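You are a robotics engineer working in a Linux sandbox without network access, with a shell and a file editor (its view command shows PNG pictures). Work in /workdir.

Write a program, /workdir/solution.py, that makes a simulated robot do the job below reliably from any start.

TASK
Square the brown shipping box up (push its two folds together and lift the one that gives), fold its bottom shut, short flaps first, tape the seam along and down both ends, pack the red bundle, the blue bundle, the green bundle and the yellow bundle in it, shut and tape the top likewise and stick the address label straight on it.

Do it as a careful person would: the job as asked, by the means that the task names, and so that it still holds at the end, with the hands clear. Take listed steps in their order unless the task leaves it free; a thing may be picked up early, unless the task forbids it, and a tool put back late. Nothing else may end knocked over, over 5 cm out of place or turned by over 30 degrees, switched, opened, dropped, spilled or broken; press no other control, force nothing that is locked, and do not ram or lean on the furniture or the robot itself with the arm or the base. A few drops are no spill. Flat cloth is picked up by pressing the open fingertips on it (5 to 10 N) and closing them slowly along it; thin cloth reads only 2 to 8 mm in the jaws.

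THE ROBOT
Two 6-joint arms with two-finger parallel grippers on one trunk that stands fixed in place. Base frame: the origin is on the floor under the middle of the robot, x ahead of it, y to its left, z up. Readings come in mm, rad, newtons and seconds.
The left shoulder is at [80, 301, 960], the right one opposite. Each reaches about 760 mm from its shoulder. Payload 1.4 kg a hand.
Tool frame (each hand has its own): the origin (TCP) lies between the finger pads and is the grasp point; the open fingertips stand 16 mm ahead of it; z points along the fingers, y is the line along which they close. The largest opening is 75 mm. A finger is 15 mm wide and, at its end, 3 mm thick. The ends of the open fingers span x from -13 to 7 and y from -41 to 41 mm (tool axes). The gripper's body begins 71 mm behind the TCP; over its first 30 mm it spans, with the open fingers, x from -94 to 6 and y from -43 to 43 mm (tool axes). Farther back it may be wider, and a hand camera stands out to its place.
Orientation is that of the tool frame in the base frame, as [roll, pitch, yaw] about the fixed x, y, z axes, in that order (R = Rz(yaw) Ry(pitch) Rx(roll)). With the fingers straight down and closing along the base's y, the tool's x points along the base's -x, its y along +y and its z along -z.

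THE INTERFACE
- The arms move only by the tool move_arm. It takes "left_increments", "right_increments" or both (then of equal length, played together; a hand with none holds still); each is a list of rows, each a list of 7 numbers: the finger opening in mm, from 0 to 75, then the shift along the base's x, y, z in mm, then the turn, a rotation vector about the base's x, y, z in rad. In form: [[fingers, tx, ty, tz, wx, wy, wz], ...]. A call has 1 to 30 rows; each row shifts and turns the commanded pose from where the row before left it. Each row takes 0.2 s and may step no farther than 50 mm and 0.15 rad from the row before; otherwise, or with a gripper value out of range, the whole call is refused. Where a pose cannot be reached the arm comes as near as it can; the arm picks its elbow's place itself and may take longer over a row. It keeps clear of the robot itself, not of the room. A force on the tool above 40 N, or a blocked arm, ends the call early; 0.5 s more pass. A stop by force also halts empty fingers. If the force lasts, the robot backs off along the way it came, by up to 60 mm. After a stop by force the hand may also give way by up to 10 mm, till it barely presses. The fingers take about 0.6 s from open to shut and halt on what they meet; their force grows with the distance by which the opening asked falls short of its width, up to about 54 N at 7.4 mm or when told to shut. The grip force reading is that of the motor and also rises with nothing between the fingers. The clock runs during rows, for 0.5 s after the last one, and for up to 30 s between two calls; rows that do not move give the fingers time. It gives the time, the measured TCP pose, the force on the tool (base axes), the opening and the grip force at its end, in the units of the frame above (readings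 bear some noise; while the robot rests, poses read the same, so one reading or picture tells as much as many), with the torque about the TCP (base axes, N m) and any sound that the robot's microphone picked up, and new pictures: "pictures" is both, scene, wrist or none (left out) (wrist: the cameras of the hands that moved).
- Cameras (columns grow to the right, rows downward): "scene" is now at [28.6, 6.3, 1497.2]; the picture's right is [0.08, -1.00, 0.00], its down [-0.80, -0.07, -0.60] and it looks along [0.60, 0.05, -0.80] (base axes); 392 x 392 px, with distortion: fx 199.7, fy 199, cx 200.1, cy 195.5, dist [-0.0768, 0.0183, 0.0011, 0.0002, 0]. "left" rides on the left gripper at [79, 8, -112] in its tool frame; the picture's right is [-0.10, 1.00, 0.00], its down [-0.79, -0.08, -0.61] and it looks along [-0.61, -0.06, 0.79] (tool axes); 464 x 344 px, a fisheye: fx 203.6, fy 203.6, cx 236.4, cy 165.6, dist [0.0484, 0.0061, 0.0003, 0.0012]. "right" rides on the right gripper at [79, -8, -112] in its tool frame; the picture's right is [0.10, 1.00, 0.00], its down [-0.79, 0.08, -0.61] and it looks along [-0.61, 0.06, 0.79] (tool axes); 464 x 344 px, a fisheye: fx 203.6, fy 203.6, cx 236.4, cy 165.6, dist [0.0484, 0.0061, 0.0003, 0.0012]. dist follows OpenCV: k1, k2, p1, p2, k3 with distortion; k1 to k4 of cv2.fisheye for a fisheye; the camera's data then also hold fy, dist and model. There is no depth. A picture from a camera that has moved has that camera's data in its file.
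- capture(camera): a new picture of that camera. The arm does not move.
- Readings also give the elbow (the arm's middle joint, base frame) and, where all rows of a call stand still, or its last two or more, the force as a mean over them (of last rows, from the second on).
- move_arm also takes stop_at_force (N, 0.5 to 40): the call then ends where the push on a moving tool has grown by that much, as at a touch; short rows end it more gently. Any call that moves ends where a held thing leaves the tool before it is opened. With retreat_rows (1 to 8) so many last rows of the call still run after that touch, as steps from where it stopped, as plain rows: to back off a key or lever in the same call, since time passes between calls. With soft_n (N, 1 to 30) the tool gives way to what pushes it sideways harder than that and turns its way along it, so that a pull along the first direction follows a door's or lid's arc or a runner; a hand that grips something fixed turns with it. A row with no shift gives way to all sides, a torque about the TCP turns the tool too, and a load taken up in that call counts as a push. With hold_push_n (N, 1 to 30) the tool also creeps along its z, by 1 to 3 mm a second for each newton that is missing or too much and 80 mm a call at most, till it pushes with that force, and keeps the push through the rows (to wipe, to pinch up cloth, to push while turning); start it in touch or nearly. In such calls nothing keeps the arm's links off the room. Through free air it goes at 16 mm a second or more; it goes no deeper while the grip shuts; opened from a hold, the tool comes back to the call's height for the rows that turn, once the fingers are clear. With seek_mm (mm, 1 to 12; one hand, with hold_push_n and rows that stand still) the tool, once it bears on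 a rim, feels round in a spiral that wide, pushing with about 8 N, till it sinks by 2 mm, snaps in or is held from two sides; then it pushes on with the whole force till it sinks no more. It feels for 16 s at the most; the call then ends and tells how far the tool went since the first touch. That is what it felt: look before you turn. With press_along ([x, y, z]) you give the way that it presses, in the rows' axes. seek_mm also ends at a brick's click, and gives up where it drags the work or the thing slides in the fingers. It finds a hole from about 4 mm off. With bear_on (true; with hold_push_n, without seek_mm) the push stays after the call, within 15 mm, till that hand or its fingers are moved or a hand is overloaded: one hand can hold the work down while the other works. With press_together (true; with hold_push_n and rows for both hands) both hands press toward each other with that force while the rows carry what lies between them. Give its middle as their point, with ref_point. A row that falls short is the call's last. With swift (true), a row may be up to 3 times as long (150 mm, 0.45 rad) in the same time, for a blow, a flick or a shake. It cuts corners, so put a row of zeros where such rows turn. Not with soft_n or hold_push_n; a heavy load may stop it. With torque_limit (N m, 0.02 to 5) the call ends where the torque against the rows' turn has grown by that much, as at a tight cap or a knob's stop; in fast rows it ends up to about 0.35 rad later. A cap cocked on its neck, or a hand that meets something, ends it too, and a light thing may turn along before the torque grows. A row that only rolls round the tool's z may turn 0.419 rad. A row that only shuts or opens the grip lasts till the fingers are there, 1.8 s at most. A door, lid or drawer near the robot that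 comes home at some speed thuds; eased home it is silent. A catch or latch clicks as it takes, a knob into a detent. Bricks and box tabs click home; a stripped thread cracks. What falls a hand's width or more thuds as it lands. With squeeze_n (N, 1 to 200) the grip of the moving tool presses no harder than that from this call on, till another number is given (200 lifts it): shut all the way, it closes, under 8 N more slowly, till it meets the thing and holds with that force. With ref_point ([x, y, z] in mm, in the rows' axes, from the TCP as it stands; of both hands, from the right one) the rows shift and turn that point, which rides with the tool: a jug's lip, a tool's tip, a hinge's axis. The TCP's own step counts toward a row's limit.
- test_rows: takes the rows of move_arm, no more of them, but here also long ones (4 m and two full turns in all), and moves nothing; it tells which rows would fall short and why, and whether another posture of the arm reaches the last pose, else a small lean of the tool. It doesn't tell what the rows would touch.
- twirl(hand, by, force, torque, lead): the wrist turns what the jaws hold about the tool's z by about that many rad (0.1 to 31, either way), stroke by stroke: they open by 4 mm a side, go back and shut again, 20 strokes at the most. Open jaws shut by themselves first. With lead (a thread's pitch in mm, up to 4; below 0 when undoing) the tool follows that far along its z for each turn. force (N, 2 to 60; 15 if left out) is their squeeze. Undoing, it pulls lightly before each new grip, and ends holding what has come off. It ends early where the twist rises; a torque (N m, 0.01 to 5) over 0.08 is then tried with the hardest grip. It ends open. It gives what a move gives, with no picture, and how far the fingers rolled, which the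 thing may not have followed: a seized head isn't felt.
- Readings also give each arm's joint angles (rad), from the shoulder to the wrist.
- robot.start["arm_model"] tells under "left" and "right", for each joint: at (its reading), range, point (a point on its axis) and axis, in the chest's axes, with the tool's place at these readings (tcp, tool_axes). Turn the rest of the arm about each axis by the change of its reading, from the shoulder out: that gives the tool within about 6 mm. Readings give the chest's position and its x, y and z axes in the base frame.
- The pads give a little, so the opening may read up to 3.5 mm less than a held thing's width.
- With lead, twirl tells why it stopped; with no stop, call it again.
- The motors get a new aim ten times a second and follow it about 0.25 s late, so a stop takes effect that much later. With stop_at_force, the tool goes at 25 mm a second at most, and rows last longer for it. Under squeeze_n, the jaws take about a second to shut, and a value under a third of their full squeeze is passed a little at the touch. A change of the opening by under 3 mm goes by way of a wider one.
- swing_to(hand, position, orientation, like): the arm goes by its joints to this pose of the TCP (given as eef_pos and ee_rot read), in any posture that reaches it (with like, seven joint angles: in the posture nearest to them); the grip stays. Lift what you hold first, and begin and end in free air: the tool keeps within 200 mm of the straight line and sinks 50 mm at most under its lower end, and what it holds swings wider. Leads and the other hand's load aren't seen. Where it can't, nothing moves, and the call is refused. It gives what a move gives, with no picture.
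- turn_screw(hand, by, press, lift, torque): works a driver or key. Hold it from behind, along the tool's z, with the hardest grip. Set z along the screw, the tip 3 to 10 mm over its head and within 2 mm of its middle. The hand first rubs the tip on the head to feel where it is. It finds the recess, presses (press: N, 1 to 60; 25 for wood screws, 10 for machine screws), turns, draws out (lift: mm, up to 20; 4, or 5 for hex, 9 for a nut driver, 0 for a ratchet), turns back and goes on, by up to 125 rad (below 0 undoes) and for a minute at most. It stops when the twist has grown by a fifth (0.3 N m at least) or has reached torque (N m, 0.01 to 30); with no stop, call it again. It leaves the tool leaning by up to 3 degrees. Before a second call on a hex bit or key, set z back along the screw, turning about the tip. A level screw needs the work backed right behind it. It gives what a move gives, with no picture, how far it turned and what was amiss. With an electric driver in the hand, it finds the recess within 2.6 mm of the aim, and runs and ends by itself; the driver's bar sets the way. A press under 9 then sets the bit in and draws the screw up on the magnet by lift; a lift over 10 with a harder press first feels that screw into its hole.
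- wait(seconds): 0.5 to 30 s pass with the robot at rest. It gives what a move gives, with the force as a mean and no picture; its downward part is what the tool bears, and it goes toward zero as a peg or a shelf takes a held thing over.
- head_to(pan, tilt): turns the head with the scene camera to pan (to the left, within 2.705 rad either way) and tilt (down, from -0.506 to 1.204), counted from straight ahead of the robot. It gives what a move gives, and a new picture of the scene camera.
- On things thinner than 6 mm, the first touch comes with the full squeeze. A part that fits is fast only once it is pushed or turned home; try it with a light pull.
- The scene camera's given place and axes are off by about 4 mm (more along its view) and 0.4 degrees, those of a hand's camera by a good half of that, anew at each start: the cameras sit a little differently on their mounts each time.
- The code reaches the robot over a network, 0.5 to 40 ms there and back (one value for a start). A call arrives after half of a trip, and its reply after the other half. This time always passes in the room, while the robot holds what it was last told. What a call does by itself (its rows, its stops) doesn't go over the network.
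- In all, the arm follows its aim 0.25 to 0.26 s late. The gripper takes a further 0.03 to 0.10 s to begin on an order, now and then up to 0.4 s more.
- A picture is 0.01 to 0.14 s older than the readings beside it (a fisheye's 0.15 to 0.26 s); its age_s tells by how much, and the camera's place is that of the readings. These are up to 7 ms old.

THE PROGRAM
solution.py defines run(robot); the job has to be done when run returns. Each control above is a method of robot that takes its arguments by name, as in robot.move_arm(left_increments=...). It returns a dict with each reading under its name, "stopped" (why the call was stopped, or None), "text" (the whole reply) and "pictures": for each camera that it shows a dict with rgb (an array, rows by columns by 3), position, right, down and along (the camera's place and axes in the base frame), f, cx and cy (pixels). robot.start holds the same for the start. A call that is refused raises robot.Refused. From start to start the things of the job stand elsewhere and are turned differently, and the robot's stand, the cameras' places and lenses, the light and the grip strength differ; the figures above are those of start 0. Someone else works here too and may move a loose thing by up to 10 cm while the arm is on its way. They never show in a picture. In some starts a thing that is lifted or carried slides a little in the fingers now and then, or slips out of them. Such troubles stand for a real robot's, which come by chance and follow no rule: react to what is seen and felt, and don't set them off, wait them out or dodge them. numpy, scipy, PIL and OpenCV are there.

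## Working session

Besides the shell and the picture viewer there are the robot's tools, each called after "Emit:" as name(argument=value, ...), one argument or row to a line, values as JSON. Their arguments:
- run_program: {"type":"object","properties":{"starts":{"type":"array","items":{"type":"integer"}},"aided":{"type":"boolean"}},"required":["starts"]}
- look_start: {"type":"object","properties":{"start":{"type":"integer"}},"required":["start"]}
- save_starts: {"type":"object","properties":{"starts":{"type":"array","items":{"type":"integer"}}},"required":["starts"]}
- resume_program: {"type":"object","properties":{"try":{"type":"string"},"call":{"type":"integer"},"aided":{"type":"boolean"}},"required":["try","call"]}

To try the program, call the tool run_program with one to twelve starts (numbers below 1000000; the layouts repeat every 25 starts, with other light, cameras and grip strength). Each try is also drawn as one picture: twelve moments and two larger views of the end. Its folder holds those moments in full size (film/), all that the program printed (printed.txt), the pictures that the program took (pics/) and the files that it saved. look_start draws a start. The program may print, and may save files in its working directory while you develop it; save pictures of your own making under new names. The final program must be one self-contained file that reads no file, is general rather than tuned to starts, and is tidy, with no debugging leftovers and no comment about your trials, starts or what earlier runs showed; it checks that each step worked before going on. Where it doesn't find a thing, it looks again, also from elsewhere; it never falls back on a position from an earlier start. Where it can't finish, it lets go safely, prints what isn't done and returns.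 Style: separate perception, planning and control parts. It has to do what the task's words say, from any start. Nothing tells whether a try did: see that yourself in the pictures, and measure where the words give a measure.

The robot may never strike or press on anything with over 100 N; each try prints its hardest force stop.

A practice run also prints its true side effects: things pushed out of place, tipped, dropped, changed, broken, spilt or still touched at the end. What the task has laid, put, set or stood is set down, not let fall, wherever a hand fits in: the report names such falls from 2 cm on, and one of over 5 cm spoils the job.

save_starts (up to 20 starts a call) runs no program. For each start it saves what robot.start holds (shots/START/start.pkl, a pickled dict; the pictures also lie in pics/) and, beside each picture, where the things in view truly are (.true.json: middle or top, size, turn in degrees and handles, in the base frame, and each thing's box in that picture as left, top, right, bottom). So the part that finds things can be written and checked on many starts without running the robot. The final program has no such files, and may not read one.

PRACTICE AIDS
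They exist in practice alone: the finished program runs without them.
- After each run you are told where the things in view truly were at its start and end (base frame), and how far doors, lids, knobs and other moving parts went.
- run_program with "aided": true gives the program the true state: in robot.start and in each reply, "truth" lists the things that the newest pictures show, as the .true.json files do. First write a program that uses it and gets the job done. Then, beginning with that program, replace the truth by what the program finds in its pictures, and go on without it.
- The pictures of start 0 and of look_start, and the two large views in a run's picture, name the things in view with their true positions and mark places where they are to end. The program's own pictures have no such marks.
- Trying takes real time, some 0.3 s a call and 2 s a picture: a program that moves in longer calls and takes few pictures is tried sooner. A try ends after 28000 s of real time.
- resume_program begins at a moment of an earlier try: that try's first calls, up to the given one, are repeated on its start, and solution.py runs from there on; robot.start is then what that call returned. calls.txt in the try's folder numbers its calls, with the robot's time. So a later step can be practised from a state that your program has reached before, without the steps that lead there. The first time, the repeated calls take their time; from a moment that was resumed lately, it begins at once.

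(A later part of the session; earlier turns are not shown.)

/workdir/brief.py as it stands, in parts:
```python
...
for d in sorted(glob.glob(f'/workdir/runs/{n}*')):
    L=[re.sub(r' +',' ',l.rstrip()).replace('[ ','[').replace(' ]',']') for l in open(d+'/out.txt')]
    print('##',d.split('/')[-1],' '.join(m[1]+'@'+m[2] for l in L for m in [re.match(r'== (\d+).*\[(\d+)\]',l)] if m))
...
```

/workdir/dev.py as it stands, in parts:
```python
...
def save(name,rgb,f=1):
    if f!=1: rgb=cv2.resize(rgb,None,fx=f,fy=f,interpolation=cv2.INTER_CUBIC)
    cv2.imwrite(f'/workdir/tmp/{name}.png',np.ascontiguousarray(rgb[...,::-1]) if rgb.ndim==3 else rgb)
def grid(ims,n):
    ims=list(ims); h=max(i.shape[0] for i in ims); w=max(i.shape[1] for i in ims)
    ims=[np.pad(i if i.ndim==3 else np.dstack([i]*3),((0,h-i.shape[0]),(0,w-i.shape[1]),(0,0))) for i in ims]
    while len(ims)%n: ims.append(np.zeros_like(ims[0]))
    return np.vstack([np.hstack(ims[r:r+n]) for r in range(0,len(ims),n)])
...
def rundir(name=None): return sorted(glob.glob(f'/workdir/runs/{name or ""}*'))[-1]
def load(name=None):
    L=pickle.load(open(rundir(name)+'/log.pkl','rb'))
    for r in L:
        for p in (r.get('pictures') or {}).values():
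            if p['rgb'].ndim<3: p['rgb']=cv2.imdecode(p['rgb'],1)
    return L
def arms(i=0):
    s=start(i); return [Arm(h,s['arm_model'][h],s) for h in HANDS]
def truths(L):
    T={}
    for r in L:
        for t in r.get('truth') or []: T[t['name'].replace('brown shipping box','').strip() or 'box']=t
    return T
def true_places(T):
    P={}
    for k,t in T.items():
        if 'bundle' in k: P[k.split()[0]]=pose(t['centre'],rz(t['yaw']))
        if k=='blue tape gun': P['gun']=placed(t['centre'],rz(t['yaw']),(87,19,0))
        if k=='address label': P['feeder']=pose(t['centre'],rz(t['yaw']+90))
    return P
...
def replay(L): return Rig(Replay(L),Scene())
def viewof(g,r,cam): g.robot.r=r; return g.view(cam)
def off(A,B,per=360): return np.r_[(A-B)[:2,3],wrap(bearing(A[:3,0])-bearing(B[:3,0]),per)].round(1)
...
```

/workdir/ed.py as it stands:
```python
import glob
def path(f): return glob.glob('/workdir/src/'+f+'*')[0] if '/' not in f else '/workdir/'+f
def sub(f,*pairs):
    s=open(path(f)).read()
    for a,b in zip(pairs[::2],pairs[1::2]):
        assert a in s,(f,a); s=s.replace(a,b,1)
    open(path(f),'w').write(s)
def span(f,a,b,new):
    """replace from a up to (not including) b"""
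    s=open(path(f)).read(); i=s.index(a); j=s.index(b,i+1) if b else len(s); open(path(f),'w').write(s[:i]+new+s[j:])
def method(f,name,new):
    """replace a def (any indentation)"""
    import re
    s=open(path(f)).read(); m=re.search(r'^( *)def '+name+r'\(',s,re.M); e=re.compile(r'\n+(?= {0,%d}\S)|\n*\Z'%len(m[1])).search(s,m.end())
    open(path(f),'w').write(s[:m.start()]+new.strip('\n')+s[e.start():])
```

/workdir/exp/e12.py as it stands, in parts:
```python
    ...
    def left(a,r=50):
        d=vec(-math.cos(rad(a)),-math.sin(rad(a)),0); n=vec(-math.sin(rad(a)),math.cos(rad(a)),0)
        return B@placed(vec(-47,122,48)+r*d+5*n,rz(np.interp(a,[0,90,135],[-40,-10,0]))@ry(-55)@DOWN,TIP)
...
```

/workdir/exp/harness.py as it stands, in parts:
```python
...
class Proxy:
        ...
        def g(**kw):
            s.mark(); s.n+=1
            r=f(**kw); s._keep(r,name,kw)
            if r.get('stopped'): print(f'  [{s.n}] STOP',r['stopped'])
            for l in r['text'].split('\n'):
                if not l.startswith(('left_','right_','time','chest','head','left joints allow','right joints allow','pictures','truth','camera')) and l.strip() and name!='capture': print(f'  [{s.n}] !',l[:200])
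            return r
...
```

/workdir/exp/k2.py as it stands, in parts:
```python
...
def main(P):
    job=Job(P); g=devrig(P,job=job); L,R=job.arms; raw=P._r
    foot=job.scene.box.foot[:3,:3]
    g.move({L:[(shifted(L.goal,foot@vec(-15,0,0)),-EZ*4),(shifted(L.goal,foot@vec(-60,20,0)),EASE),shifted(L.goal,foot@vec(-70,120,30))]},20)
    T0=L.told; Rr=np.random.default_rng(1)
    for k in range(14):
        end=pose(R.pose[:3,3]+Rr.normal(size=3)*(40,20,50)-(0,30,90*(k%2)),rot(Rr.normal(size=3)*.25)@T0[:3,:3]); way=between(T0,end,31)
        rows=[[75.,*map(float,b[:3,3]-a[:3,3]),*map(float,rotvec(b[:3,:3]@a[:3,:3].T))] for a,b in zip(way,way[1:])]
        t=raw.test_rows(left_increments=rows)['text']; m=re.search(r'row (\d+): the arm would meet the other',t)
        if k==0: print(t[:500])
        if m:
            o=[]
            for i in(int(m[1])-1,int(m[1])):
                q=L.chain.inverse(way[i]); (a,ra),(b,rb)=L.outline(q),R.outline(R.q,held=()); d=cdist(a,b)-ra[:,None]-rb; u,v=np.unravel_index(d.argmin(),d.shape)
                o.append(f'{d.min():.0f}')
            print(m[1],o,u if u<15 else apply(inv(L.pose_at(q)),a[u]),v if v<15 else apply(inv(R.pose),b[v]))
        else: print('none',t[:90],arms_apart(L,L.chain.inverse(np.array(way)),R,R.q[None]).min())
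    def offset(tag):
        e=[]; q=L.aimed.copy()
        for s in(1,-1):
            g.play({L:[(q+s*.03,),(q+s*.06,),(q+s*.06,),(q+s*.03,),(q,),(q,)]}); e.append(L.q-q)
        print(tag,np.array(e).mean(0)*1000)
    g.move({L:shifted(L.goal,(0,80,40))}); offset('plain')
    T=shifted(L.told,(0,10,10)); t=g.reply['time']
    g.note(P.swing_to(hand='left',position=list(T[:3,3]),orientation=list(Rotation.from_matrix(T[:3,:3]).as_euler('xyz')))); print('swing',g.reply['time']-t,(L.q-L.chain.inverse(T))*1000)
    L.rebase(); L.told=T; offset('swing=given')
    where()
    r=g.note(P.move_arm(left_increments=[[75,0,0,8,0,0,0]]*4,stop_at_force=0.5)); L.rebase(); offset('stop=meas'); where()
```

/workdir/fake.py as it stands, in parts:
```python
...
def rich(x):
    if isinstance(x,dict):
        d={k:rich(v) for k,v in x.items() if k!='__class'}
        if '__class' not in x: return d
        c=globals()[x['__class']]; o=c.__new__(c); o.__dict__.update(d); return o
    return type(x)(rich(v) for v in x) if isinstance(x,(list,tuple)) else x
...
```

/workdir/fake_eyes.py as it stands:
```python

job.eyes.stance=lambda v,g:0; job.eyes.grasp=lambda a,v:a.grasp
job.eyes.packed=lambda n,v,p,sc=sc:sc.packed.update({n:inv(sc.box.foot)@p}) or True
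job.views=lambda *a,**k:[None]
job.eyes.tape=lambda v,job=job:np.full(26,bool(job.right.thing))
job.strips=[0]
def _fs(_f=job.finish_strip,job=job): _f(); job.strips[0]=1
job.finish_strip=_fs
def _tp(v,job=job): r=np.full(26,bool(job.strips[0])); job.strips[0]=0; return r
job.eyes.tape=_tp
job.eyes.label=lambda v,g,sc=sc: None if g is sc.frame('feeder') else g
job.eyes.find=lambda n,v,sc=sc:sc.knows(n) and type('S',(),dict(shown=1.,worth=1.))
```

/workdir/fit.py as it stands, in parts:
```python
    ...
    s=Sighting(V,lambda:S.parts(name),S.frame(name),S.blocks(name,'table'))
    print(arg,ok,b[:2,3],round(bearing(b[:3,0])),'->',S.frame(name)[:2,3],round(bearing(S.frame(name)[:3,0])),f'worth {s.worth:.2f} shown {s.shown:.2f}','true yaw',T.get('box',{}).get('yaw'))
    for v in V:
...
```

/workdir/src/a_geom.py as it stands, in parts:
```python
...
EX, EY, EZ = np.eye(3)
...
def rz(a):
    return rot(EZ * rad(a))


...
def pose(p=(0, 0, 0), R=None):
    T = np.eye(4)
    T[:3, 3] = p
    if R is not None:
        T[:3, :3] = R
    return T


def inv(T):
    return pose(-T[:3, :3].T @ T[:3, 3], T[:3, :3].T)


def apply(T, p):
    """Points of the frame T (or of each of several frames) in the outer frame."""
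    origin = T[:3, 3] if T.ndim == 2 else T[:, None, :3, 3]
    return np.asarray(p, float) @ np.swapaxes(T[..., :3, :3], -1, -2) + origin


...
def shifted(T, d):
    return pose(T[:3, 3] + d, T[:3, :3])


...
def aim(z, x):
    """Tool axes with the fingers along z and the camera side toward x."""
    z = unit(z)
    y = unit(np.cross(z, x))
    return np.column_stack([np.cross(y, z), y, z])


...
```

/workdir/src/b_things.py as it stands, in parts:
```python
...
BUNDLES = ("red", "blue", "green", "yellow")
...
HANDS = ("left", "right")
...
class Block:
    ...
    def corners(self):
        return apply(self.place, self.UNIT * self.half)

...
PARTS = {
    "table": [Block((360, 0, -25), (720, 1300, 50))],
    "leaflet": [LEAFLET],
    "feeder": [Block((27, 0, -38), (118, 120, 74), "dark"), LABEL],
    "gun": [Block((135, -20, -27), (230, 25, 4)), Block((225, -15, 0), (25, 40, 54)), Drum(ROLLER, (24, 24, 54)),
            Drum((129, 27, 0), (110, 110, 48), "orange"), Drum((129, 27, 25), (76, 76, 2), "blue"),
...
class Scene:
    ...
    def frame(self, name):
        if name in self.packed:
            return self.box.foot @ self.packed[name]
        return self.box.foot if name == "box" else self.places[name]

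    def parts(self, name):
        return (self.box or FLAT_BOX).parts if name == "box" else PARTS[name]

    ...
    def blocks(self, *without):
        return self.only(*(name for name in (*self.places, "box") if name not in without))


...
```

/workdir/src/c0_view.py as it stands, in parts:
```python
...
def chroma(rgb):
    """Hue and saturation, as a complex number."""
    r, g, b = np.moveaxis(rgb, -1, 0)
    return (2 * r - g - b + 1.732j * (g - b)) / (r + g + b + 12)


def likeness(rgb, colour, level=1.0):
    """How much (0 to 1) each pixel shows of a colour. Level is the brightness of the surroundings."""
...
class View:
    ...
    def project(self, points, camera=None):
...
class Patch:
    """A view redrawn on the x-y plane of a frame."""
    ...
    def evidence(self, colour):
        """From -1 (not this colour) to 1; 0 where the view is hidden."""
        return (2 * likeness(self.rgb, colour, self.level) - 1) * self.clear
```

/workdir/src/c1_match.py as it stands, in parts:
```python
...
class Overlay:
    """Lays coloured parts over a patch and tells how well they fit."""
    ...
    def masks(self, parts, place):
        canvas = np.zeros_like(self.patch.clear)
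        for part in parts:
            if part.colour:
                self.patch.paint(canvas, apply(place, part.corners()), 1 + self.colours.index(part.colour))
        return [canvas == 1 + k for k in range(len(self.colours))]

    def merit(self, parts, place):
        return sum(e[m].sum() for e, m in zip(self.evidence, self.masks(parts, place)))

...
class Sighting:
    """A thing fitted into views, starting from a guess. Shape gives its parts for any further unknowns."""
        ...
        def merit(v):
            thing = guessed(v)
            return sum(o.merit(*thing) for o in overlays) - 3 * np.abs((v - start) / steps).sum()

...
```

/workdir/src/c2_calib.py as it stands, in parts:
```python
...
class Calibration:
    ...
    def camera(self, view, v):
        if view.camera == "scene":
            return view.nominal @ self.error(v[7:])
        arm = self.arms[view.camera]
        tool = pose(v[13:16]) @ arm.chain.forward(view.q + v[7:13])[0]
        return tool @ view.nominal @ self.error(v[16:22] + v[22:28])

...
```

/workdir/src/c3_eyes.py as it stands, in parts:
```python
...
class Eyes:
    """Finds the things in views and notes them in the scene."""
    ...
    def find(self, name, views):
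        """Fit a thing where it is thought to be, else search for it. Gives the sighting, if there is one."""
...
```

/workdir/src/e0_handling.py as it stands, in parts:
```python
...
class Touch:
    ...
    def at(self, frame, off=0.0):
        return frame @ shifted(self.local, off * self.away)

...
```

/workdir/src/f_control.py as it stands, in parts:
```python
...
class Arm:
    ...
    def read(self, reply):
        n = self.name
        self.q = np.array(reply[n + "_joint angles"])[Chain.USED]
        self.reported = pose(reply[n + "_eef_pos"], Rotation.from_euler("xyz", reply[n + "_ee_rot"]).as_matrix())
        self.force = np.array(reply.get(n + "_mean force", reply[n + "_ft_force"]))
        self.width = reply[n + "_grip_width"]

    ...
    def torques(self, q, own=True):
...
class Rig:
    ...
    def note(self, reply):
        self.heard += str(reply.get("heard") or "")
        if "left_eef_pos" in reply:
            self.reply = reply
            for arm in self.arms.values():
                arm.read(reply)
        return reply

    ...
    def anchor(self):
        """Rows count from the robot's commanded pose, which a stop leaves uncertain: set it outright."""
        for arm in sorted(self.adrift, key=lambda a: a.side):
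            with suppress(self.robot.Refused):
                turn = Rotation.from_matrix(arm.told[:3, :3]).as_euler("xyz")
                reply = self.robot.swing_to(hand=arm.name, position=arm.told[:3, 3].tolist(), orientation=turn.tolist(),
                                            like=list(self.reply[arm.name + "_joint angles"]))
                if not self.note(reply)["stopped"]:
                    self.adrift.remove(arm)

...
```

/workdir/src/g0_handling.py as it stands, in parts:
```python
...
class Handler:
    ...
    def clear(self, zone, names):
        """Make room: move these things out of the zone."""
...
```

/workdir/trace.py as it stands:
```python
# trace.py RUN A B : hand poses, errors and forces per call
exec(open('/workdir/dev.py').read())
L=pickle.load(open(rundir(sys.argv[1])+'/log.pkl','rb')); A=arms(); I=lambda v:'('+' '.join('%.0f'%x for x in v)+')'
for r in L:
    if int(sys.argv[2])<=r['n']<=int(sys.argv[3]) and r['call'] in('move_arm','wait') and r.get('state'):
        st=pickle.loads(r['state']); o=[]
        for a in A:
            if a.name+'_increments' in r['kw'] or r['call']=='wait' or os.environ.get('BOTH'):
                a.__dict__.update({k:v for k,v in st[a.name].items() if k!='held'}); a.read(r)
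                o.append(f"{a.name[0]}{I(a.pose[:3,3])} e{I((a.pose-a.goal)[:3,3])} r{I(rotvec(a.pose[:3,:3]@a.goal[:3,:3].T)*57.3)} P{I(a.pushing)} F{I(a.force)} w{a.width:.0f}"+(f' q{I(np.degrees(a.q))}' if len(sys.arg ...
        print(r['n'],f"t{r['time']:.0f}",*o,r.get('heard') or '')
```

```bash
cd /workdir; python3 fit.py 053_start2:330:2:red 053_start8:395:2:red 053_start2:303:1 053_start8:385:1:red | cut -c1-20,55-; cat src/c0_view.py
```

```text
053_start2:330:2:red3f6dc5ea50> [555.41 410.67] -168 -> [584.06 415.41] -168 worth 0.51 shown 1.00 true yaw 154.0
053_start8:395:2:red.9  387.91] -138 worth 0.00 shown 0.00 true yaw 154.0
053_start2:303:1 Non8.41] -4 worth 0.35 shown 0.17 true yaw 179.0
053_start8:385:1:red.2  387.95] -138 worth 0.00 shown 0.00 true yaw 154.0
# ============================================================================
# Perception: pictures and colours
# ============================================================================
COLOURS = {"brown": (33, 0.03, 0.27), "orange": (30, 0.25, 0.5), "red": (3, 0.05, 0.55), "yellow": (53, 0.05, 0.45),
           "green": (122, 0.03, 0.3), "blue": (-143, 0.03, 0.4)}    # hue; saturation from none to all of it


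def ramp(value, none, full):
    return np.clip((value - none) / (full - none), 0, 1)


def lookup(image, pixels):
    return cv2.remap(image, pixels.astype(np.float32), None, cv2.INTER_LINEAR)


def chroma(rgb):
    """Hue and saturation, as a complex number."""
    r, g, b = np.moveaxis(rgb, -1, 0)
    return (2 * r - g - b + 1.732j * (g - b)) / (r + g + b + 12)


def likeness(rgb, colour, level=1.0):
    """How much (0 to 1) each pixel shows of a colour. Level is the brightness of the surroundings."""
    tint = chroma(rgb)
    if colour in COLOURS:
        hue, none, full = COLOURS[colour]
        tint = tint * np.exp(-1j * rad(hue))
        share = ramp(tint.real, none, full) * ramp(np.abs(tint.imag) - 0.15 * tint.real, 0.08, 0.03)
    else:
        limits = (1.05, 1.4) if colour == "white" else (0.95, 0.65)
        share = ramp(rgb.mean(-1) / level, *limits) * ramp(np.abs(tint), 0.3, 0.15)
    return share.astype(np.float32)


class View:
    """One picture with its lens and its camera's pose."""

    def __init__(self, picture, camera="scene"):
        self.camera, self.q = camera, None
        self.rgb = np.asarray(picture["rgb"], np.uint8)
        U, _, Vt = np.linalg.svd(np.column_stack([picture[k] for k in ("right", "down", "along")]))
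        self.pose = self.nominal = pose(picture["position"], U @ Vt)
        self.focal = vec(picture["f"], picture.get("fy", picture["f"]))
        self.centre = vec(picture["cx"], picture["cy"])
        self.fisheye = picture.get("model") == "fisheye"
        self.dist = np.r_[picture.get("dist", []), np.zeros(5)][:5]
        self.clear = np.zeros(self.rgb.shape[:2], np.uint8)     # where the robot doesn't hide the room
        cv2.circle(self.clear, tuple(self.centre.astype(int)), 228 if self.fisheye else 1000, 1, -1)

    def _bend(self, xy):
        k1, k2, p1, p2, k3 = self.dist
        x, y = xy[..., 0], xy[..., 1]
        r2 = np.minimum(x * x + y * y, 4.0)
        g = 1 + r2 * (k1 + r2 * (k2 + r2 * k3))
        return np.stack([x * g + 2 * p1 * x * y + p2 * (r2 + 2 * x * x),
                         y * g + p1 * (r2 + 2 * y * y) + 2 * p2 * x * y], -1)

    def _fish(self, a):
        k, a2 = self.dist, a * a
        return a * (1 + a2 * (k[0] + a2 * (k[1] + a2 * (k[2] + a2 * k[3]))))

    def project(self, points, camera=None):
        c = apply(inv(self.pose if camera is None else camera), points)
        if self.fisheye:
            r = np.maximum(np.hypot(c[..., 0], c[..., 1]), 1e-9)
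            xy = c[..., :2] * (self._fish(np.arctan2(r, c[..., 2])) / r)[..., None]
        else:
            xy = self._bend(c[..., :2] / np.maximum(c[..., 2:], 1.0))
        return xy * self.focal + self.centre

    def sample(self, points, image=None):
        """The picture's values at a grid of points in space."""
        return lookup(self.rgb if image is None else image, self.project(points))

    def hide(self, middles, radii, margin=9.0):
        """Blank out what balls in space cover."""
        local = apply(inv(self.pose), middles)
        far = np.linalg.norm(local, axis=1)
        seen = (far > radii + 50) & (local[:, 2] > 0.3 * far)
        sizes = (radii + margin) * self.focal[0] / (far if self.fisheye else np.maximum(local[:, 2], 1) * 0.85)
        for pixel, size in zip(self.project(middles[seen]).round().astype(int), sizes[seen]):
            cv2.circle(self.clear, tuple(pixel), int(size), 0, -1)
        self.clear = cv2.morphologyEx(self.clear, cv2.MORPH_OPEN, np.ones((7, 7)))

    @cached_property
    def balanced(self):
        """The picture without its colour cast."""
        rgb = self.rgb.astype(np.float32)
        pixels = rgb[(rgb.max(-1) < 245) & (rgb.min(-1) > 55)][::7]
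        tint = chroma(pixels)
        grey = np.abs(tint) <= np.percentile(np.abs(tint), 30)
        for _ in range(4):
            grey = np.abs(tint - tint[grey].mean()) <= max(0.06, np.percentile(np.abs(tint - tint[grey].mean()), 10))
        cast = pixels[grey].mean(0) * np.float32([0.98, 1.0, 1.025])
        return rgb * (cast.mean() / cast)


class Patch:
    """A view redrawn on the x-y plane of a frame."""

    def __init__(self, view, frame, half_size, pitch, hidden_by=()):
        self.frame, self.pitch = frame, pitch
        self.corner, self.eye = -np.array(half_size, float), apply(inv(frame), view.pose[:3, 3])
        x, y = np.meshgrid(*(np.arange(-h, h, pitch) for h in half_size))
        pixels = view.project(apply(frame, np.dstack([x, y, 0 * x])))
        self.rgb, self.clear = lookup(view.balanced, pixels), lookup(view.clear, pixels)
        for block in hidden_by:
            self.paint(self.clear, block.corners(), 0)
        self.level = np.median(self.rgb[self.clear > 0].mean(-1)) + 1 if self.clear.any() else 1.0

    def paint(self, canvas, corners, value):
        """Draw the outline of a convex body as the camera sees it."""
        rays = apply(inv(self.frame), corners) - self.eye
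        stretch = self.eye[2] / np.maximum(-rays[:, 2:], 0.05 * np.linalg.norm(rays, axis=1, keepdims=True))
        pixels = (self.eye[:2] + rays[:, :2] * stretch - self.corner) / self.pitch
        cv2.fillConvexPoly(canvas, cv2.convexHull(np.round(pixels * 16).astype(np.int32)), value, shift=4)

    def evidence(self, colour):
        """From -1 (not this colour) to 1; 0 where the view is hidden."""
        return (2 * likeness(self.rgb, colour, self.level) - 1) * self.clear
```

View /workdir/tmp/a.png

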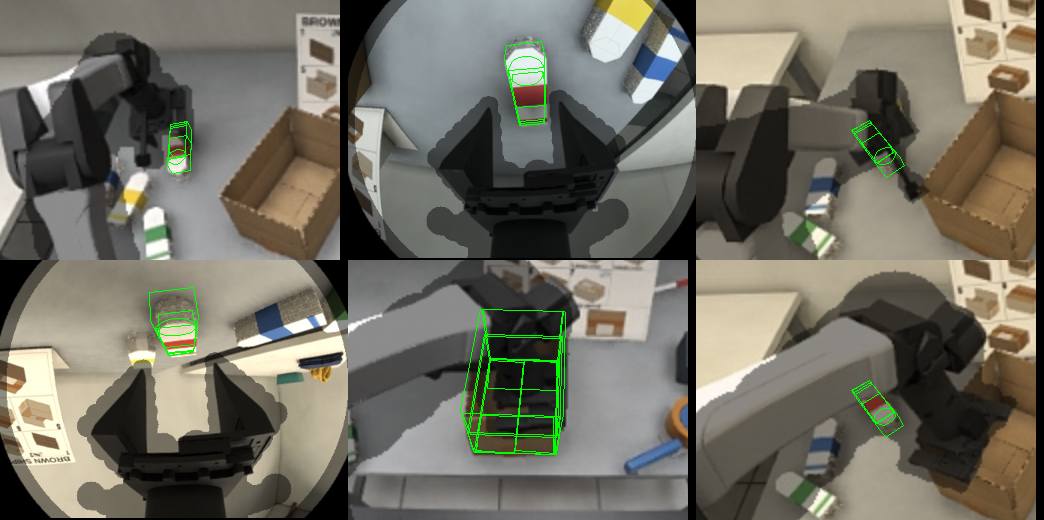

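```bash
cd /workdir; cat > tmp/p.py <<'EOF'
exec(open('/workdir/dev.py').read())
from fake import rich
L=load('053_start2'); g=replay(L); D={r['n']:r for r in L}; ims=[]
for n in (327,330):
    st=rich(pickle.loads(D[n-1]['state']))
    for h,a in g.arms.items(): a.__dict__.update(st[h])
    g.head_mount=st['head']; S=g.scene; S.__dict__.update(st['scene'])
    V=[viewof(g,D[m],next(iter(D[m]['pictures']))) for m in (n-1,n)]; v=V[1]
    t=truths([D[n]])['red bundle']; T=pose(t['centre'],rz(t['yaw']+180))
    for guess in (T,S.frame('red')):
        s=Sighting(V,lambda:S.parts('red'),guess,S.blocks('red','table')); print(n,guess[:2,3],'->',s.place[:2,3],s.worth,s.shown)
    im=cv2.resize(v.rgb,None,fx=2,fy=2)
    for p in PARTS['red']: cv2.polylines(im,[cv2.convexHull(((v.project(p.at(T).corners())+.5)*2).astype(np.int32))],True,(0,255,0))
    ims.append(im[:400,270:670])
    c=T[:3,3]; P=Patch(v,pose(c,aim(v.pose[:3,3]-c,EX+.01*EY)),(130,130),.65,S.blocks('red','table')); ims.append(np.clip(P.rgb*(.5+.5*P.clear[...,None]),0,255).astype(np.uint8))
save('a',grid(ims,4),.75)
EOF
PYTHONPATH=. python3 tmp/p.py; python3 trace.py 053_start2 325 331 q
```

```text
325 t545 l(578 408 842) e(3 -5 2) r(0 -1 -0) P(0 0 0) F(-6 -2 -0) w70 q(-11 59 47 57 90 1) 
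328 t546 l(546 401 837) e(-5 -8 -3) r(-1 1 -1) P(0 0 0) F(2 0 0) w70 q(-11 51 63 51 91 2) 
331 t547 l(587 411 847) e(7 -4 7) r(-0 -2 -0) P(0 0 0) F(-4 -1 0) w70 q(-12 61 43 59 90 2) Traceback (most recent call last):
  File "/workdir/tmp/p.py", line 1, in <module>
    exec(open('/workdir/dev.py').read())
    ~~~~^^^^^^^^^^^^^^^^^^^^^^^^^^^^^^^^
  File "<string>", line 3, in <module>
  File "<string>", line 7, in <module>
ModuleNotFoundError: No module named 'cv2'
```

View /workdir/tmp/a.png

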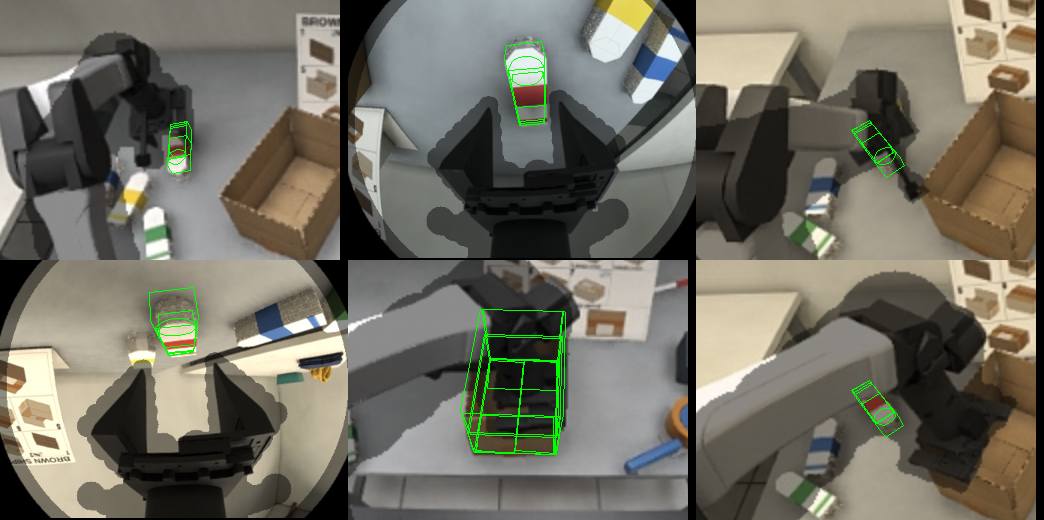

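```bash
cd /workdir; cp tmp/p.py p_.py; python3 p_.py; rm p_.py
```

```text
327 [557. 408.] -> [556.06 409.85] 0.5495711402623612 0.9971988795518207
327 [580.16 414.37] -> [555.41 410.67] 0.578971533516988 0.9945641232132072
330 [557. 408.] -> [584.32 416.36] 0.503069636905806 1.0
330 [555.41 410.67] -> [584.06 415.41] 0.5042194092827004 1.0
```

View /workdir/tmp/a.png

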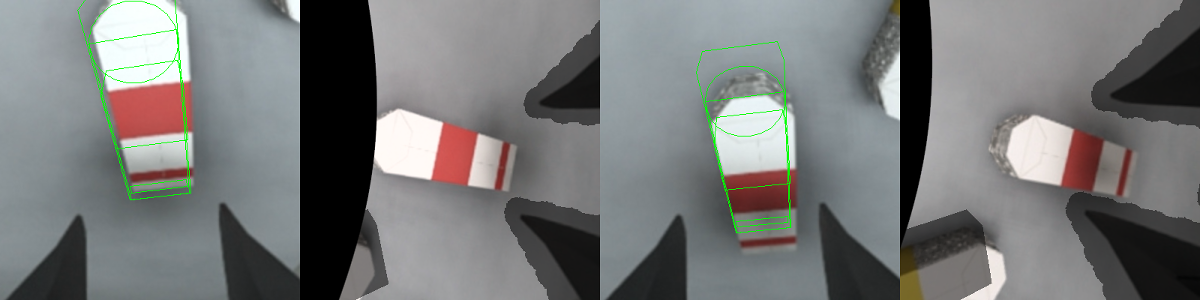

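```bash
cd /workdir; cat > p_.py <<'EOF'
exec(open('/workdir/dev.py').read())
for run in ('053_start2','053_start8'):
    L=pickle.load(open(rundir(run)+'/log.pkl','rb')); out=[]
    for i,r in enumerate(L[:-4]):
        for h in HANDS:
            rows=r['kw'].get(h+'_increments')
            if not rows: continue
            j=i+1
            while j<len(L) and h+'_increments' not in L[j]['kw'] and L[j]['call']!='swing_to': j+=1
            later=[x for x in L[i+1:j] if h+'_eef_pos' in x and x['time']>r['time']+.4]
            if later and len(rows)>1: out.append((np.linalg.norm(rows[-2][1:4]),np.linalg.norm(rows[-1][1:4]),np.linalg.norm(np.subtract(later[0][h+'_eef_pos'],r[h+'_eef_pos']))))
    out=np.array(out)
    for lo,hi in((0,5),(5,20),(20,35),(35,60)):
        m=(out[:,0]>=lo)&(out[:,0]<hi)&(out[:,1]<3); print(run,'rest1 step',lo,hi,m.sum(),np.percentile(out[m,2],[50,90,100]) if m.any() else '')
        m=(out[:,1]>=max(lo,3))&(out[:,1]<hi); print(run,'   rest0 step',lo,hi,m.sum(),np.percentile(out[m,2],[50,90,100]) if m.any() else '')
L=pickle.load(open(rundir('053_start2')+'/log.pkl','rb'))
for r in L[325:332]: print(r['n'],r['call'],r.get('time'),r.get('left_eef_pos'),np.round(r['kw'].get('left_increments',[]),2).tolist(),[(p['age_s'],np.round(p['position'])) for p in r['pictures'].values()])
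EOF
python3 p_.py
```

```text
053_start2 rest1 step 0 5 10 [0.3  1.14 1.17]
053_start2    rest0 step 0 5 1 [0.61 0.61 0.61]
053_start2 rest1 step 5 20 4 [0.85 3.78 4.88]
053_start2    rest0 step 5 20 7 [1.07 3.51 5.15]
053_start2 rest1 step 20 35 3 [0.84 1.09 1.15]
053_start2    rest0 step 20 35 0 
053_start2 rest1 step 35 60 2 [1.38 1.58 1.62]
053_start2    rest0 step 35 60 0 
053_start8 rest1 step 0 5 16 [0.34 1.15 1.66]
053_start8    rest0 step 0 5 0 
053_start8 rest1 step 5 20 3 [1.12 4.19 4.95]
053_start8    rest0 step 5 20 10 [0.5  1.86 2.06]
053_start8 rest1 step 20 35 6 [1.11 1.78 2.15]
053_start8    rest0 step 20 35 2 [2.1  2.18 2.19]
053_start8 rest1 step 35 60 14 [2.11 2.42 2.54]
053_start8    rest0 step 35 60 0 
325 move_arm 544.6 [574.8, 404.6, 840.8] [[72.0, 17.36, 2.72, -1.08, -0.02, 0.02, -0.07], [72.0, 0.0, 0.0, 0.0, 0.0, 0.0, 0.0]] []
326 capture None None [] [(0.101, array([  25.,    0., 1493.]))]
327 capture None None [] [(0.231, array([467., 389., 925.]))]
328 move_arm 545.8 [541.9, 397.6, 836.4] [[72.0, -23.03, -0.81, 14.81, 0.02, -0.04, 0.05], [72.0, 0.0, 0.0, 0.0, 0.0, 0.0, 0.0]] []
329 capture None None [] [(0.103, array([  25.,    0., 1493.]))]
330 capture None None [] [(0.223, array([439., 381., 925.]))]
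331 move_arm 547.0 [583.5, 406.0, 846.5] [[72.0, 26.61, 3.07, -14.9, -0.01, 0.04, -0.02], [72.0, 0.0, 0.0, 0.0, 0.0, 0.0, 0.0]] []
```

```bash
cd /workdir; cat > p_.py <<'EOF'
exec(open('/workdir/dev.py').read())
from fake import rich
for run in ('053_start2','053_start0'):
  L=load(run); g=replay(L); D={r['n']:r for r in L}
  for n in D:
    if n<26 or 'left' not in D[n]['pictures']: continue
    st=rich(pickle.loads(D[n-1]['state']))
    for h,a in g.arms.items(): a.__dict__.update(st[h])
    v=viewof(g,D[n],'left'); T=truths([D[n]]); B=[k for k in T if 'bundle' in k]
    if not B: continue
    k=min(B,key=lambda k:np.linalg.norm(T[k]['centre']-g.left.pose[:3,3])); t=T[k]; c=k.split()[0]; F=pose(t['centre'],rz(t['yaw']+180))
    px=v.project(PARTS[c][0].at(F).corners()); key=[x for x in t if 'box' in x or 'pic' in x]
    s=Sighting([v],lambda:PARTS[c],F)
    m=max(i for i in D if i<n and 'left_increments' in D[i]['kw']); rows=D[m]['kw']['left_increments']
    print(n,c,*[t[x] for x in key],np.r_[px.min(0),px.max(0)].round(),'err',(s.place-F)[:2,3].round(),'q',np.degrees(g.left.q).round(),'last',np.round(rows[-2][1:4]),np.round(rows[-2][4:],2).tolist(),'tq %.2f'%g.left.torques(g.left.q)[3])
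EOF
python3 p_.py | sed 's/  */ /g; s/\. / /g; s/\.\]/]/g'
```

```text
50 red [197 20 261 153] err [6 5] q [-10 46 71 52 83 -25] last [ 20 -33 -17] [-0.0, -0.03, -0.11] tq 0.23
69 blue [191 26 254 153] err [11 1] q [-15 8 128 42 76 -68] last [ 1 -16 -10] [-0.01, -0.03, -0.12] tq 0.03
89 green [199 18 261 150] err [10 5] q [ 5 47 69 51 92 5] last [ 9 -38 -13] [-0.0, -0.02, -0.06] tq 0.28
305 green [ 118 -309 267 -186] err [0 0] q [ 48 20 84 68 79 -44] last [-23 -26 -4] [-0.01, -0.0, -0.13] tq 0.17
324 red [199 23 260 152] err [6 4] q [-11 51 63 50 91 3] last [ 22 -30 -16] [0.0, -0.03, -0.05] tq 0.35
327 red [186 -12 262 133] err [-7 2] q [-11 59 47 57 90 1] last [17 3 -1] [-0.02, 0.02, -0.07] tq 0.38
330 red [199 27 262 155] err [26 9] q [-11 51 63 51 91 2] last [-23 -1 15] [0.02, -0.04, 0.05] tq 0.33
333 red [187 -26 260 121] err [-15 2] q [-12 61 43 59 90 2] last [ 27 3 -15] [-0.01, 0.04, -0.02] tq 0.40
340 red [196 22 260 151] err [5 5] q [-12 51 63 51 91 2] last [ 22 -30 -16] [0.0, -0.03, -0.06] tq 0.35
343 red [181 -27 260 120] err [-12 2] q [-12 61 43 59 90 -0] last [21 3 -1] [-0.02, 0.02, -0.07] tq 0.41
346 red [193 29 259 157] err [36 12] q [-12 52 62 52 91 1] last [-25 2 15] [0.02, -0.03, 0.07] tq 0.32
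349 red [186 -21 257 131] err [-46 -6] q [-12 66 36 63 91 4] last [ 29 4 -15] [-0.01, 0.04, 0.05] tq 0.36
356 red [201 16 265 148] err [5 4] q [-11 53 59 52 90 2] last [ 22 -30 -16] [0.0, -0.03, -0.06] tq 0.35
359 red [181 -23 263 124] err [-12 2] q [-11 60 43 58 90 -1] last [15 5 -1] [-0.0, 0.02, -0.07] tq 0.40
362 red [191 26 259 155] err [28 11] q [-12 52 61 52 91 1] last [-22 4 15] [0.03, -0.03, 0.08] tq 0.32
365 red [183 -28 257 121] err [-13 -0] q [-12 63 38 61 91 2] last [ 27 3 -15] [-0.01, 0.04, 0.01] tq 0.39
48 red [207 32 268 159] err [-6 5] q [ 3 37 86 40 85 -16] last [ 9 -41 -14] [-0.0, -0.02, -0.11] tq 0.37
51 red [200 13 260 145] err [-8 7] q [ 3 40 81 41 87 -10] last [20 5 8] [0.01, -0.01, 0.15] tq 0.41
266 green [418 -87 456 -4] err [0 0] q [ 52 28 72 76 91 -35] last [-24 -28 -2] [0.0, -0.0, -0.12] tq 0.05
283 red [200 23 262 151] err [-3 3] q [-28 50 63 48 81 -24] last [ 32 -20 -20] [0.01, -0.03, -0.1] tq 0.42
301 red [187 -6 233 88] err [-18 12] q [ 32 37 55 67 104 8] last [-1 -1 14] [0.0, 0.0, 0.0] tq 0.47
308 blue [186 23 249 152] err [-3 3] q [-33 31 96 41 106 60] last [ 27 -12 -21] [0.05, -0.05, 0.09] tq 0.28
326 blue [208 -12 251 82] err [-6 12] q [30 38 54 66 87 11] last [ 0 1 10] [0.01, 0.01, -0.0] tq 0.50
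335 green [163 34 310 97] err [-2 4] q [ 6 49 72 11 91 6] last [ 10 -43 -6] [-0.01, -0.05, -0.06] tq 1.05
350 green [164 21 297 115] err [-4 5] q [ 6 28 99 20 90 5] last [ 3 -6 4] [-0.0, -0.01, 0.12] tq 0.76
364 green [175 -16 260 131] err [-9 -0] q [ 3 46 73 40 107 45] last [ 6 -1 -0] [0.0, -0.04, 0.12] tq 0.50
367 green [190 16 255 146] err [-18 -4] q [ 3 47 69 48 104 51] last [-22 -16 -2] [-0.09, 0.1, 0.06] tq 0.38
384 green [188 10 239 109] err [-21 12] q [ 31 37 56 66 104 7] last [-1 -1 13] [0.01, 0.01, 0.0] tq 0.48
391 yellow [197 16 260 144] err [-1 4] q [-17 44 75 41 73 -39] last [ 22 -29 -14] [0.0, -0.04, -0.12] tq 0.45
410 yellow [203 -8 251 92] err [-14 13] q [31 32 65 55 88 12] last [0 1 8] [0.01, 0.02, -0.0] tq 0.64
```

```bash
cd /workdir; sed 's/for n in (327,330)/for n in (324,340)/' tmp/p.py > p_.py; python3 p_.py
```

```text
324 [557. 408.] -> [579.89 413.3 ] 0.47825373379287706 1.0
324 [556.82 408.75] -> [580.16 414.37] 0.480883322346737 1.0
340 [557. 408.] -> [579.18 414.16] 0.48016260162601626 1.0
340 [556.37 408.53] -> [574.92 412.61] 0.47166898255365136 1.0
```

View /workdir/tmp/a.png

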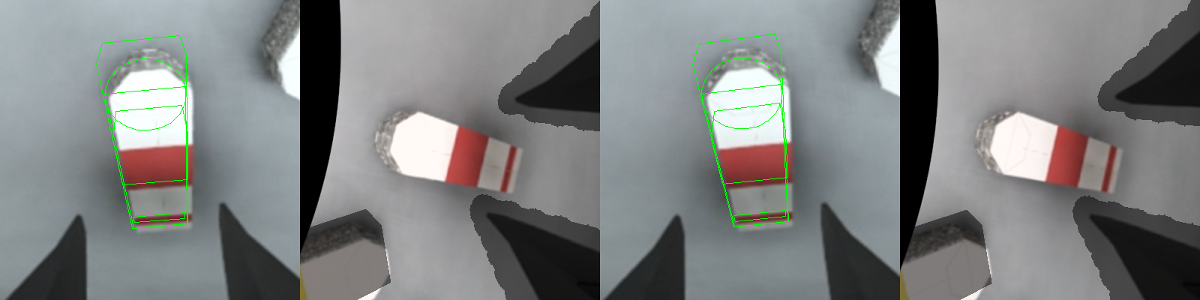

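```bash
cd /workdir; cat >> p_.py <<'EOF'
P=Patch(v,pose(c,aim(v.pose[:3,3]-c,EX+.01*EY)),(130,130),130/110,S.blocks('red','table')); O=Overlay(P,PARTS['red'])
print(P.level,[ (d,round(O.merit(PARTS['red'],shifted(T,(d,3+d*.15,0))))) for d in range(-5,35,5)])
m=O.masks(PARTS['red'],shifted(T,(5,4,0))); t=chroma(P.rgb[m[0]]); print(np.degrees(np.angle(np.median(t.real)+1j*np.median(t.imag))),np.median(abs(t)))
P2=Patch(V[0],pose(c,aim(V[0].pose[:3,3]-c,EX+.01*EY)),(130,130),130/110,S.blocks('red','table')); O2=Overlay(P2,PARTS['red'])
print(P2.level,[ (d,round(O2.merit(PARTS['red'],shifted(T,(d,3+d*.15,0))))) for d in range(-5,35,5)])
f=lambda O:np.dstack([(O.evidence[0]+1)*127,(O.evidence[1]+1)*127,np.any(O.masks(PARTS['red'],shifted(T,(5,4,0))),0)*160]).astype(np.uint8)
save('a',grid([f(O),np.clip(P.rgb,0,255).astype(np.uint8),f(O2),np.clip(P2.rgb,0,255).astype(np.uint8)],4),1)
EOF
python3 p_.py | tail -3
```

```text
149.91943 [(-5, -1127), (0, -202), (5, 385), (10, 249), (15, 186), (20, 141), (25, 103), (30, 29)]
1.451473 0.43593425
135.73679 [(-5, -624), (0, -226), (5, -77), (10, 75), (15, 204), (20, 278), (25, 315), (30, 271)]
```

View /workdir/tmp/a.png

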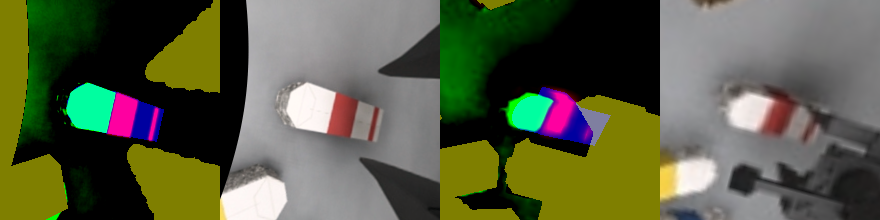

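```bash
cd /workdir; cat percept.py | cut -c1-240; (time python3 percept.py 053_start0 053_start2 053_start8 052_start10 052_start7) 2>&1 | tail -22 | cut -c1-220
```

```text
# percept.py RUN... : re-find loose things in every scene view of aided runs (from no knowledge and from the truth)
exec(open('/workdir/dev.py').read())
from fake import rich
import collections
def one(run):
    L=load(run); g=replay(L); out=collections.defaultdict(list)
    for r in L:
        if r['call']!='capture': g.note(r); continue
        if 'scene' not in r['pictures'] or not r.get('state') or r['n']<24 or r['n']%3: continue
        st=rich(pickle.loads(r['state']))
        for h,a in g.arms.items(): a.__dict__.update(st[h])
        g.head_mount=st['head']; v=viewof(g,r,'scene'); T=true_places({t['name']:t for t in r['truth']})
        T={k:t@pose(R=rz(180*(k in BUNDLES))) for k,t in T.items() if k in st['scene']['places']}
        for n in T:
            for known in(0,1):
                S=Scene(); S.__dict__.update(st['scene']); S.places={**S.places,**T}
                if not known: del S.places[n]
                ok=Eyes(S).find(n,[v]); e=off(S.places[n],T[n]) if ok else None
                out[known,'miss' if not ok else 'ok' if abs(e).max()<12 else 'BAD'].append(f"{r['n']}{n[:3]}"+(str(e.round().astype(int)) if ok else ''))
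    print(run,*[f'{k}:{len(v)}'+(' '+' '.join(v[:6]) if k[1]=='BAD' else '') for k,v in sorted(out.items())],flush=True)
import multiprocessing as mp
mp.Pool(2).map(one,sys.argv[1:],1)
053_start0 (0, 'BAD'):4 93fee[ 127 -183 -112] 126fee[  69 -134 -102] 282blu[-8 14  3] 390yel[ 0  5 14] (0, 'miss'):46 (0, 'ok'):96 (1, 'BAD'):7 93fee[ 127 -183 -112] 114blu[-8 20  3] 117blu[-8 20  3] 126fee[  69 -134 -10
053_start2 (0, 'BAD'):4 168fee[ 149 -196  -86] 210gre[  18   15 -173] 339red[24  3 -5] 345red[28  8  2] (0, 'miss'):49 (0, 'ok'):101 (1, 'BAD'):6 147fee[ 11 -18  14] 168blu[  4   8 -14] 168fee[ 149 -196  -86] 216blu[32 1
052_start10 (0, 'BAD'):1 150fee[ 152 -244    6] (0, 'miss'):41 (0, 'ok'):92 (1, 'BAD'):3 150blu[20 22  0] 150fee[ 152 -244    6] 339yel[15 14 53] (1, 'miss'):33 (1, 'ok'):98
053_start8 (0, 'BAD'):13 270gun[168 -22  80] 321gun[198 -52 102] 372gun[ 228  119 -176] 399gun[198 -52 102] 408gun[198 -52 102] 417gun[199 -52 102] (0, 'miss'):70 (0, 'ok'):92 (1, 'BAD'):3 129blu[21 -4  4] 132blu[21 -4  
052_start7 (0, 'BAD'):2 279yel[ -4   0 177] 348yel[ -4   0 178] (0, 'miss'):60 (0, 'ok'):114 (1, 'BAD'):6 75red[ -9   4 -46] 90red[ -9   4 -46] 90fee[-13   4   2] 192fee[-13   6   8] 306gre[-25 -25  43] 471fee[-7 10 12] 

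real	2m25.637s
user	4m10.743s
sys	0m0.763s
```

```bash
cd /workdir; cat > percept2.py <<'EOF'
# percept2.py RUN... : redo the close looks (scene + hand) at loose things
exec(open('/workdir/dev.py').read())
from fake import rich
import re
def one(run):
    L=load(run); g=replay(L); D={r['n']:r for r in L}; out=[]
    for m in re.finditer(r'\[(\d+)\] see2 (\w+)',open(rundir(run)+'/out.txt').read()):
        n,name=int(m[1]),m[2]
        if name=='box': continue
        st=rich(pickle.loads(D[n-1]['state']))
        for h,a in g.arms.items(): a.__dict__.update(st[h])
        g.head_mount=st['head']; S=g.scene; S.__dict__.update(st['scene'])
        ks=[k for k in (n-2,n-1,n) if D[k]['call']=='capture'][-2:]
        V=[viewof(g,D[k],next(iter(D[k]['pictures']))) for k in ks]; T=true_places({t['name']:t for k in ks for t in D[k]['truth']})
        s=Eyes(S).find(name,V)
        if name in T: out.append(f"{n}{name[:3]}"+(','.join('%.0f'%x for x in off(s.place,T[name]@pose(R=rz(180*(name in BUNDLES)))))+'/%.0f'%(100*s.worth) if s else 'MISS'))
    print(run[:3]+run[9:],*out,flush=True)
import multiprocessing as mp
mp.Pool(2).map(one,sys.argv[1:],1)
EOF
R="053_start0 053_start2 053_start8 052_start10 052_start7 053_start6"; python3 percept2.py $R
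cat > tmp/e.py <<'EOF'
exec(open('/workdir/ed.py').read())
method('c0','paint','''
    def paint(self, canvas, corners, value):
        """Draw the outline of a convex body, as far as it lies ahead of the camera."""
        rays = apply(inv(self.frame), corners) - self.eye
        depth = -rays[:, 2:] - 25
        if depth.min() < 0:
            ahead = depth[:, 0] > 0
            a, b, da, db = rays[ahead, None], rays[~ahead], depth[ahead, None], depth[~ahead]
            rays = np.vstack([rays[ahead], *(a + (b - a) * da / (da - db))])
        if len(rays):
            pixels = (self.eye[:2] - rays[:, :2] * self.eye[2] / rays[:, 2:] - self.corner) / self.pitch
            cv2.fillConvexPoly(canvas, cv2.convexHull(np.round(pixels * 16).astype(np.int32)), value, shift=4)
''')
method('c0','evidence','''
    def evidence(self, colour):
        """For (over 0) or against this colour; 0 where the view is hidden. White in shadow looks like the table."""
        against, favour = (-0.15, 0.4) if colour == "white" else (-1, 1)
        return (against + (favour - against) * likeness(self.rgb, colour, self.level)) * self.clear
''')
EOF
python3 tmp/e.py; echo; python3 percept2.py $R
```

```text
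0530 31gun-8,6,-1/77 48red6,1,6/55 51red-7,4,0/60 163gun-4,6,0/56 211gun2,6,0/73 283red-2,3,0/55 308blu-5,10,-177/52 335gre-4,3,-2/75 350gre-4,5,1/71 364gre-8,-0,0/53 367gre-10,2,-1/45 391yel-1,4,1/54
0532 31gun3,2,-2/75 50red8,4,-1/58 69blu11,1,-2/46 89gre10,4,-1/46 202gun0,5,1/59 249gun7,-0,-0/73 324red23,6,-2/48 327red-2,3,-1/58 330red27,7,-1/50 333red-1,4,-1/58 340red18,5,-4/47 343red-0,4,-1/60 346red31,10,2/48 349red-5,-0,-1/42 356red22,5,-4/47 359red-1,3,-1/58 362red28,8,-0/51 365red-5,1,-1/57
05210 32gun-5,1,-1/76 54red5,2,-1/66 176gun-0,4,1/72 231gun0,3,-0/73 329red5,7,0/65 356blu3,2,0/64 382gre3,1,-0/44 408yel2,0,-3/61 416yel1,0,-2/60 438yel8,1,-1/62
0527 33gun-6,7,-1/75 49red1,2,-0/55 221gun-5,5,-2/67 327red3,7,-1/66 349blu4,7,-0/54 372gre0,3,-1/56 397yel-4,4,-0/56
0538 31gun1,3,-2/69 47red14,1,0/44 65gre3,-1,-2/61 176gun10,-237,136/85 224gun4,6,1/76 275gun0,-4,-1/69 395redMISS 404redMISS 413redMISS 422redMISS 435redMISS 444redMISS 453redMISS 462redMISS 475redMISS 484redMISS 493redMISS 502redMISS
0536 31gun-8,1,-0/69 48red-5,4,-2/46 69blu-0,1,-1/45 88yel-9,2,1/54

0530 31gun-8,6,-1/77 48red11,-1,8/55 51red-8,4,-0/64 163gun-4,6,0/56 211gun2,6,0/73 283red-2,3,0/57 308blu-3,18,-179/53 335gre-2,3,-1/74 350gre-4,5,1/72 364gre7,10,-4/48 367gre-10,3,0/53 391yel-1,2,-0/55
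0532 31gun3,2,-2/75 50red15,2,-1/56 69blu11,1,-3/51 89gre10,4,0/46 202gun0,5,1/59 249gun7,-0,-0/73 324red6,3,-1/49 327red1,3,-1/59 330red27,8,-2/50 333red1,4,-1/59 340red25,6,-5/48 343red0,3,-3/61 346red35,10,-1/47 349red-4,0,-2/44 356red23,7,-1/47 359red0,4,-1/59 362red28,9,4/51 365red-5,1,-1/58
05210 32gun-5,1,-1/76 54red6,1,1/65 176gun-0,4,1/72 231gun0,3,-0/73 329red5,7,-1/65 356blu4,2,-1/62 382gre4,1,-0/45 408yel2,0,-3/63 416yel2,1,-3/61 438yel8,1,-1/63
0527 33gun-6,7,-1/75 49red1,2,-1/65 221gun-5,5,-2/67 327red4,6,-3/66 349blu4,6,-1/64 372gre-0,2,-3/62 397yel-4,5,1/66
0536 31gun-8,1,-0/69 48red-4,4,0/54 69blu0,1,-1/50 88yel-8,0,-1/59
0538 31gun1,3,-2/69 47red50,25,-178/39 65gre3,-2,-3/61 176gun10,-237,136/85 224gun4,6,1/76 275gun0,-4,-1/69 395redMISS 404redMISS 413redMISS 422redMISS 435redMISS 444redMISS 453redMISS 462redMISS 475redMISS 484redMISS 493redMISS 502redMISS
```

```bash
cd /workdir; sed -i 's/print(arg,ok,/print(arg,bool(ok),/' fit.py; python3 fit.py 053_start8:47:2:red 053_start0:308:2:blue 053_start8:176:2:gun; grep "\[176\]" runs/053_start8/out.txt
```

```text
053_start8:47:2:red True [370.96 312.17] -146 -> [420.25 344.68] 36 worth 0.38 shown 1.00 true yaw -63.0
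053_start0:308:2:blue True [396.73 533.54] 90 -> [401.31 553.52] 88 worth 0.52 shown 1.00 true yaw 153.0
053_start8:176:2:gun True [ 554.73 -375.1 ] -80 -> [ 562.22 -607.  ] 57 worth 0.84 shown 0.69 true yaw -26.0
[176] see2 gun [ 558 -364] -78 moved11 err[6 6 1] 
```

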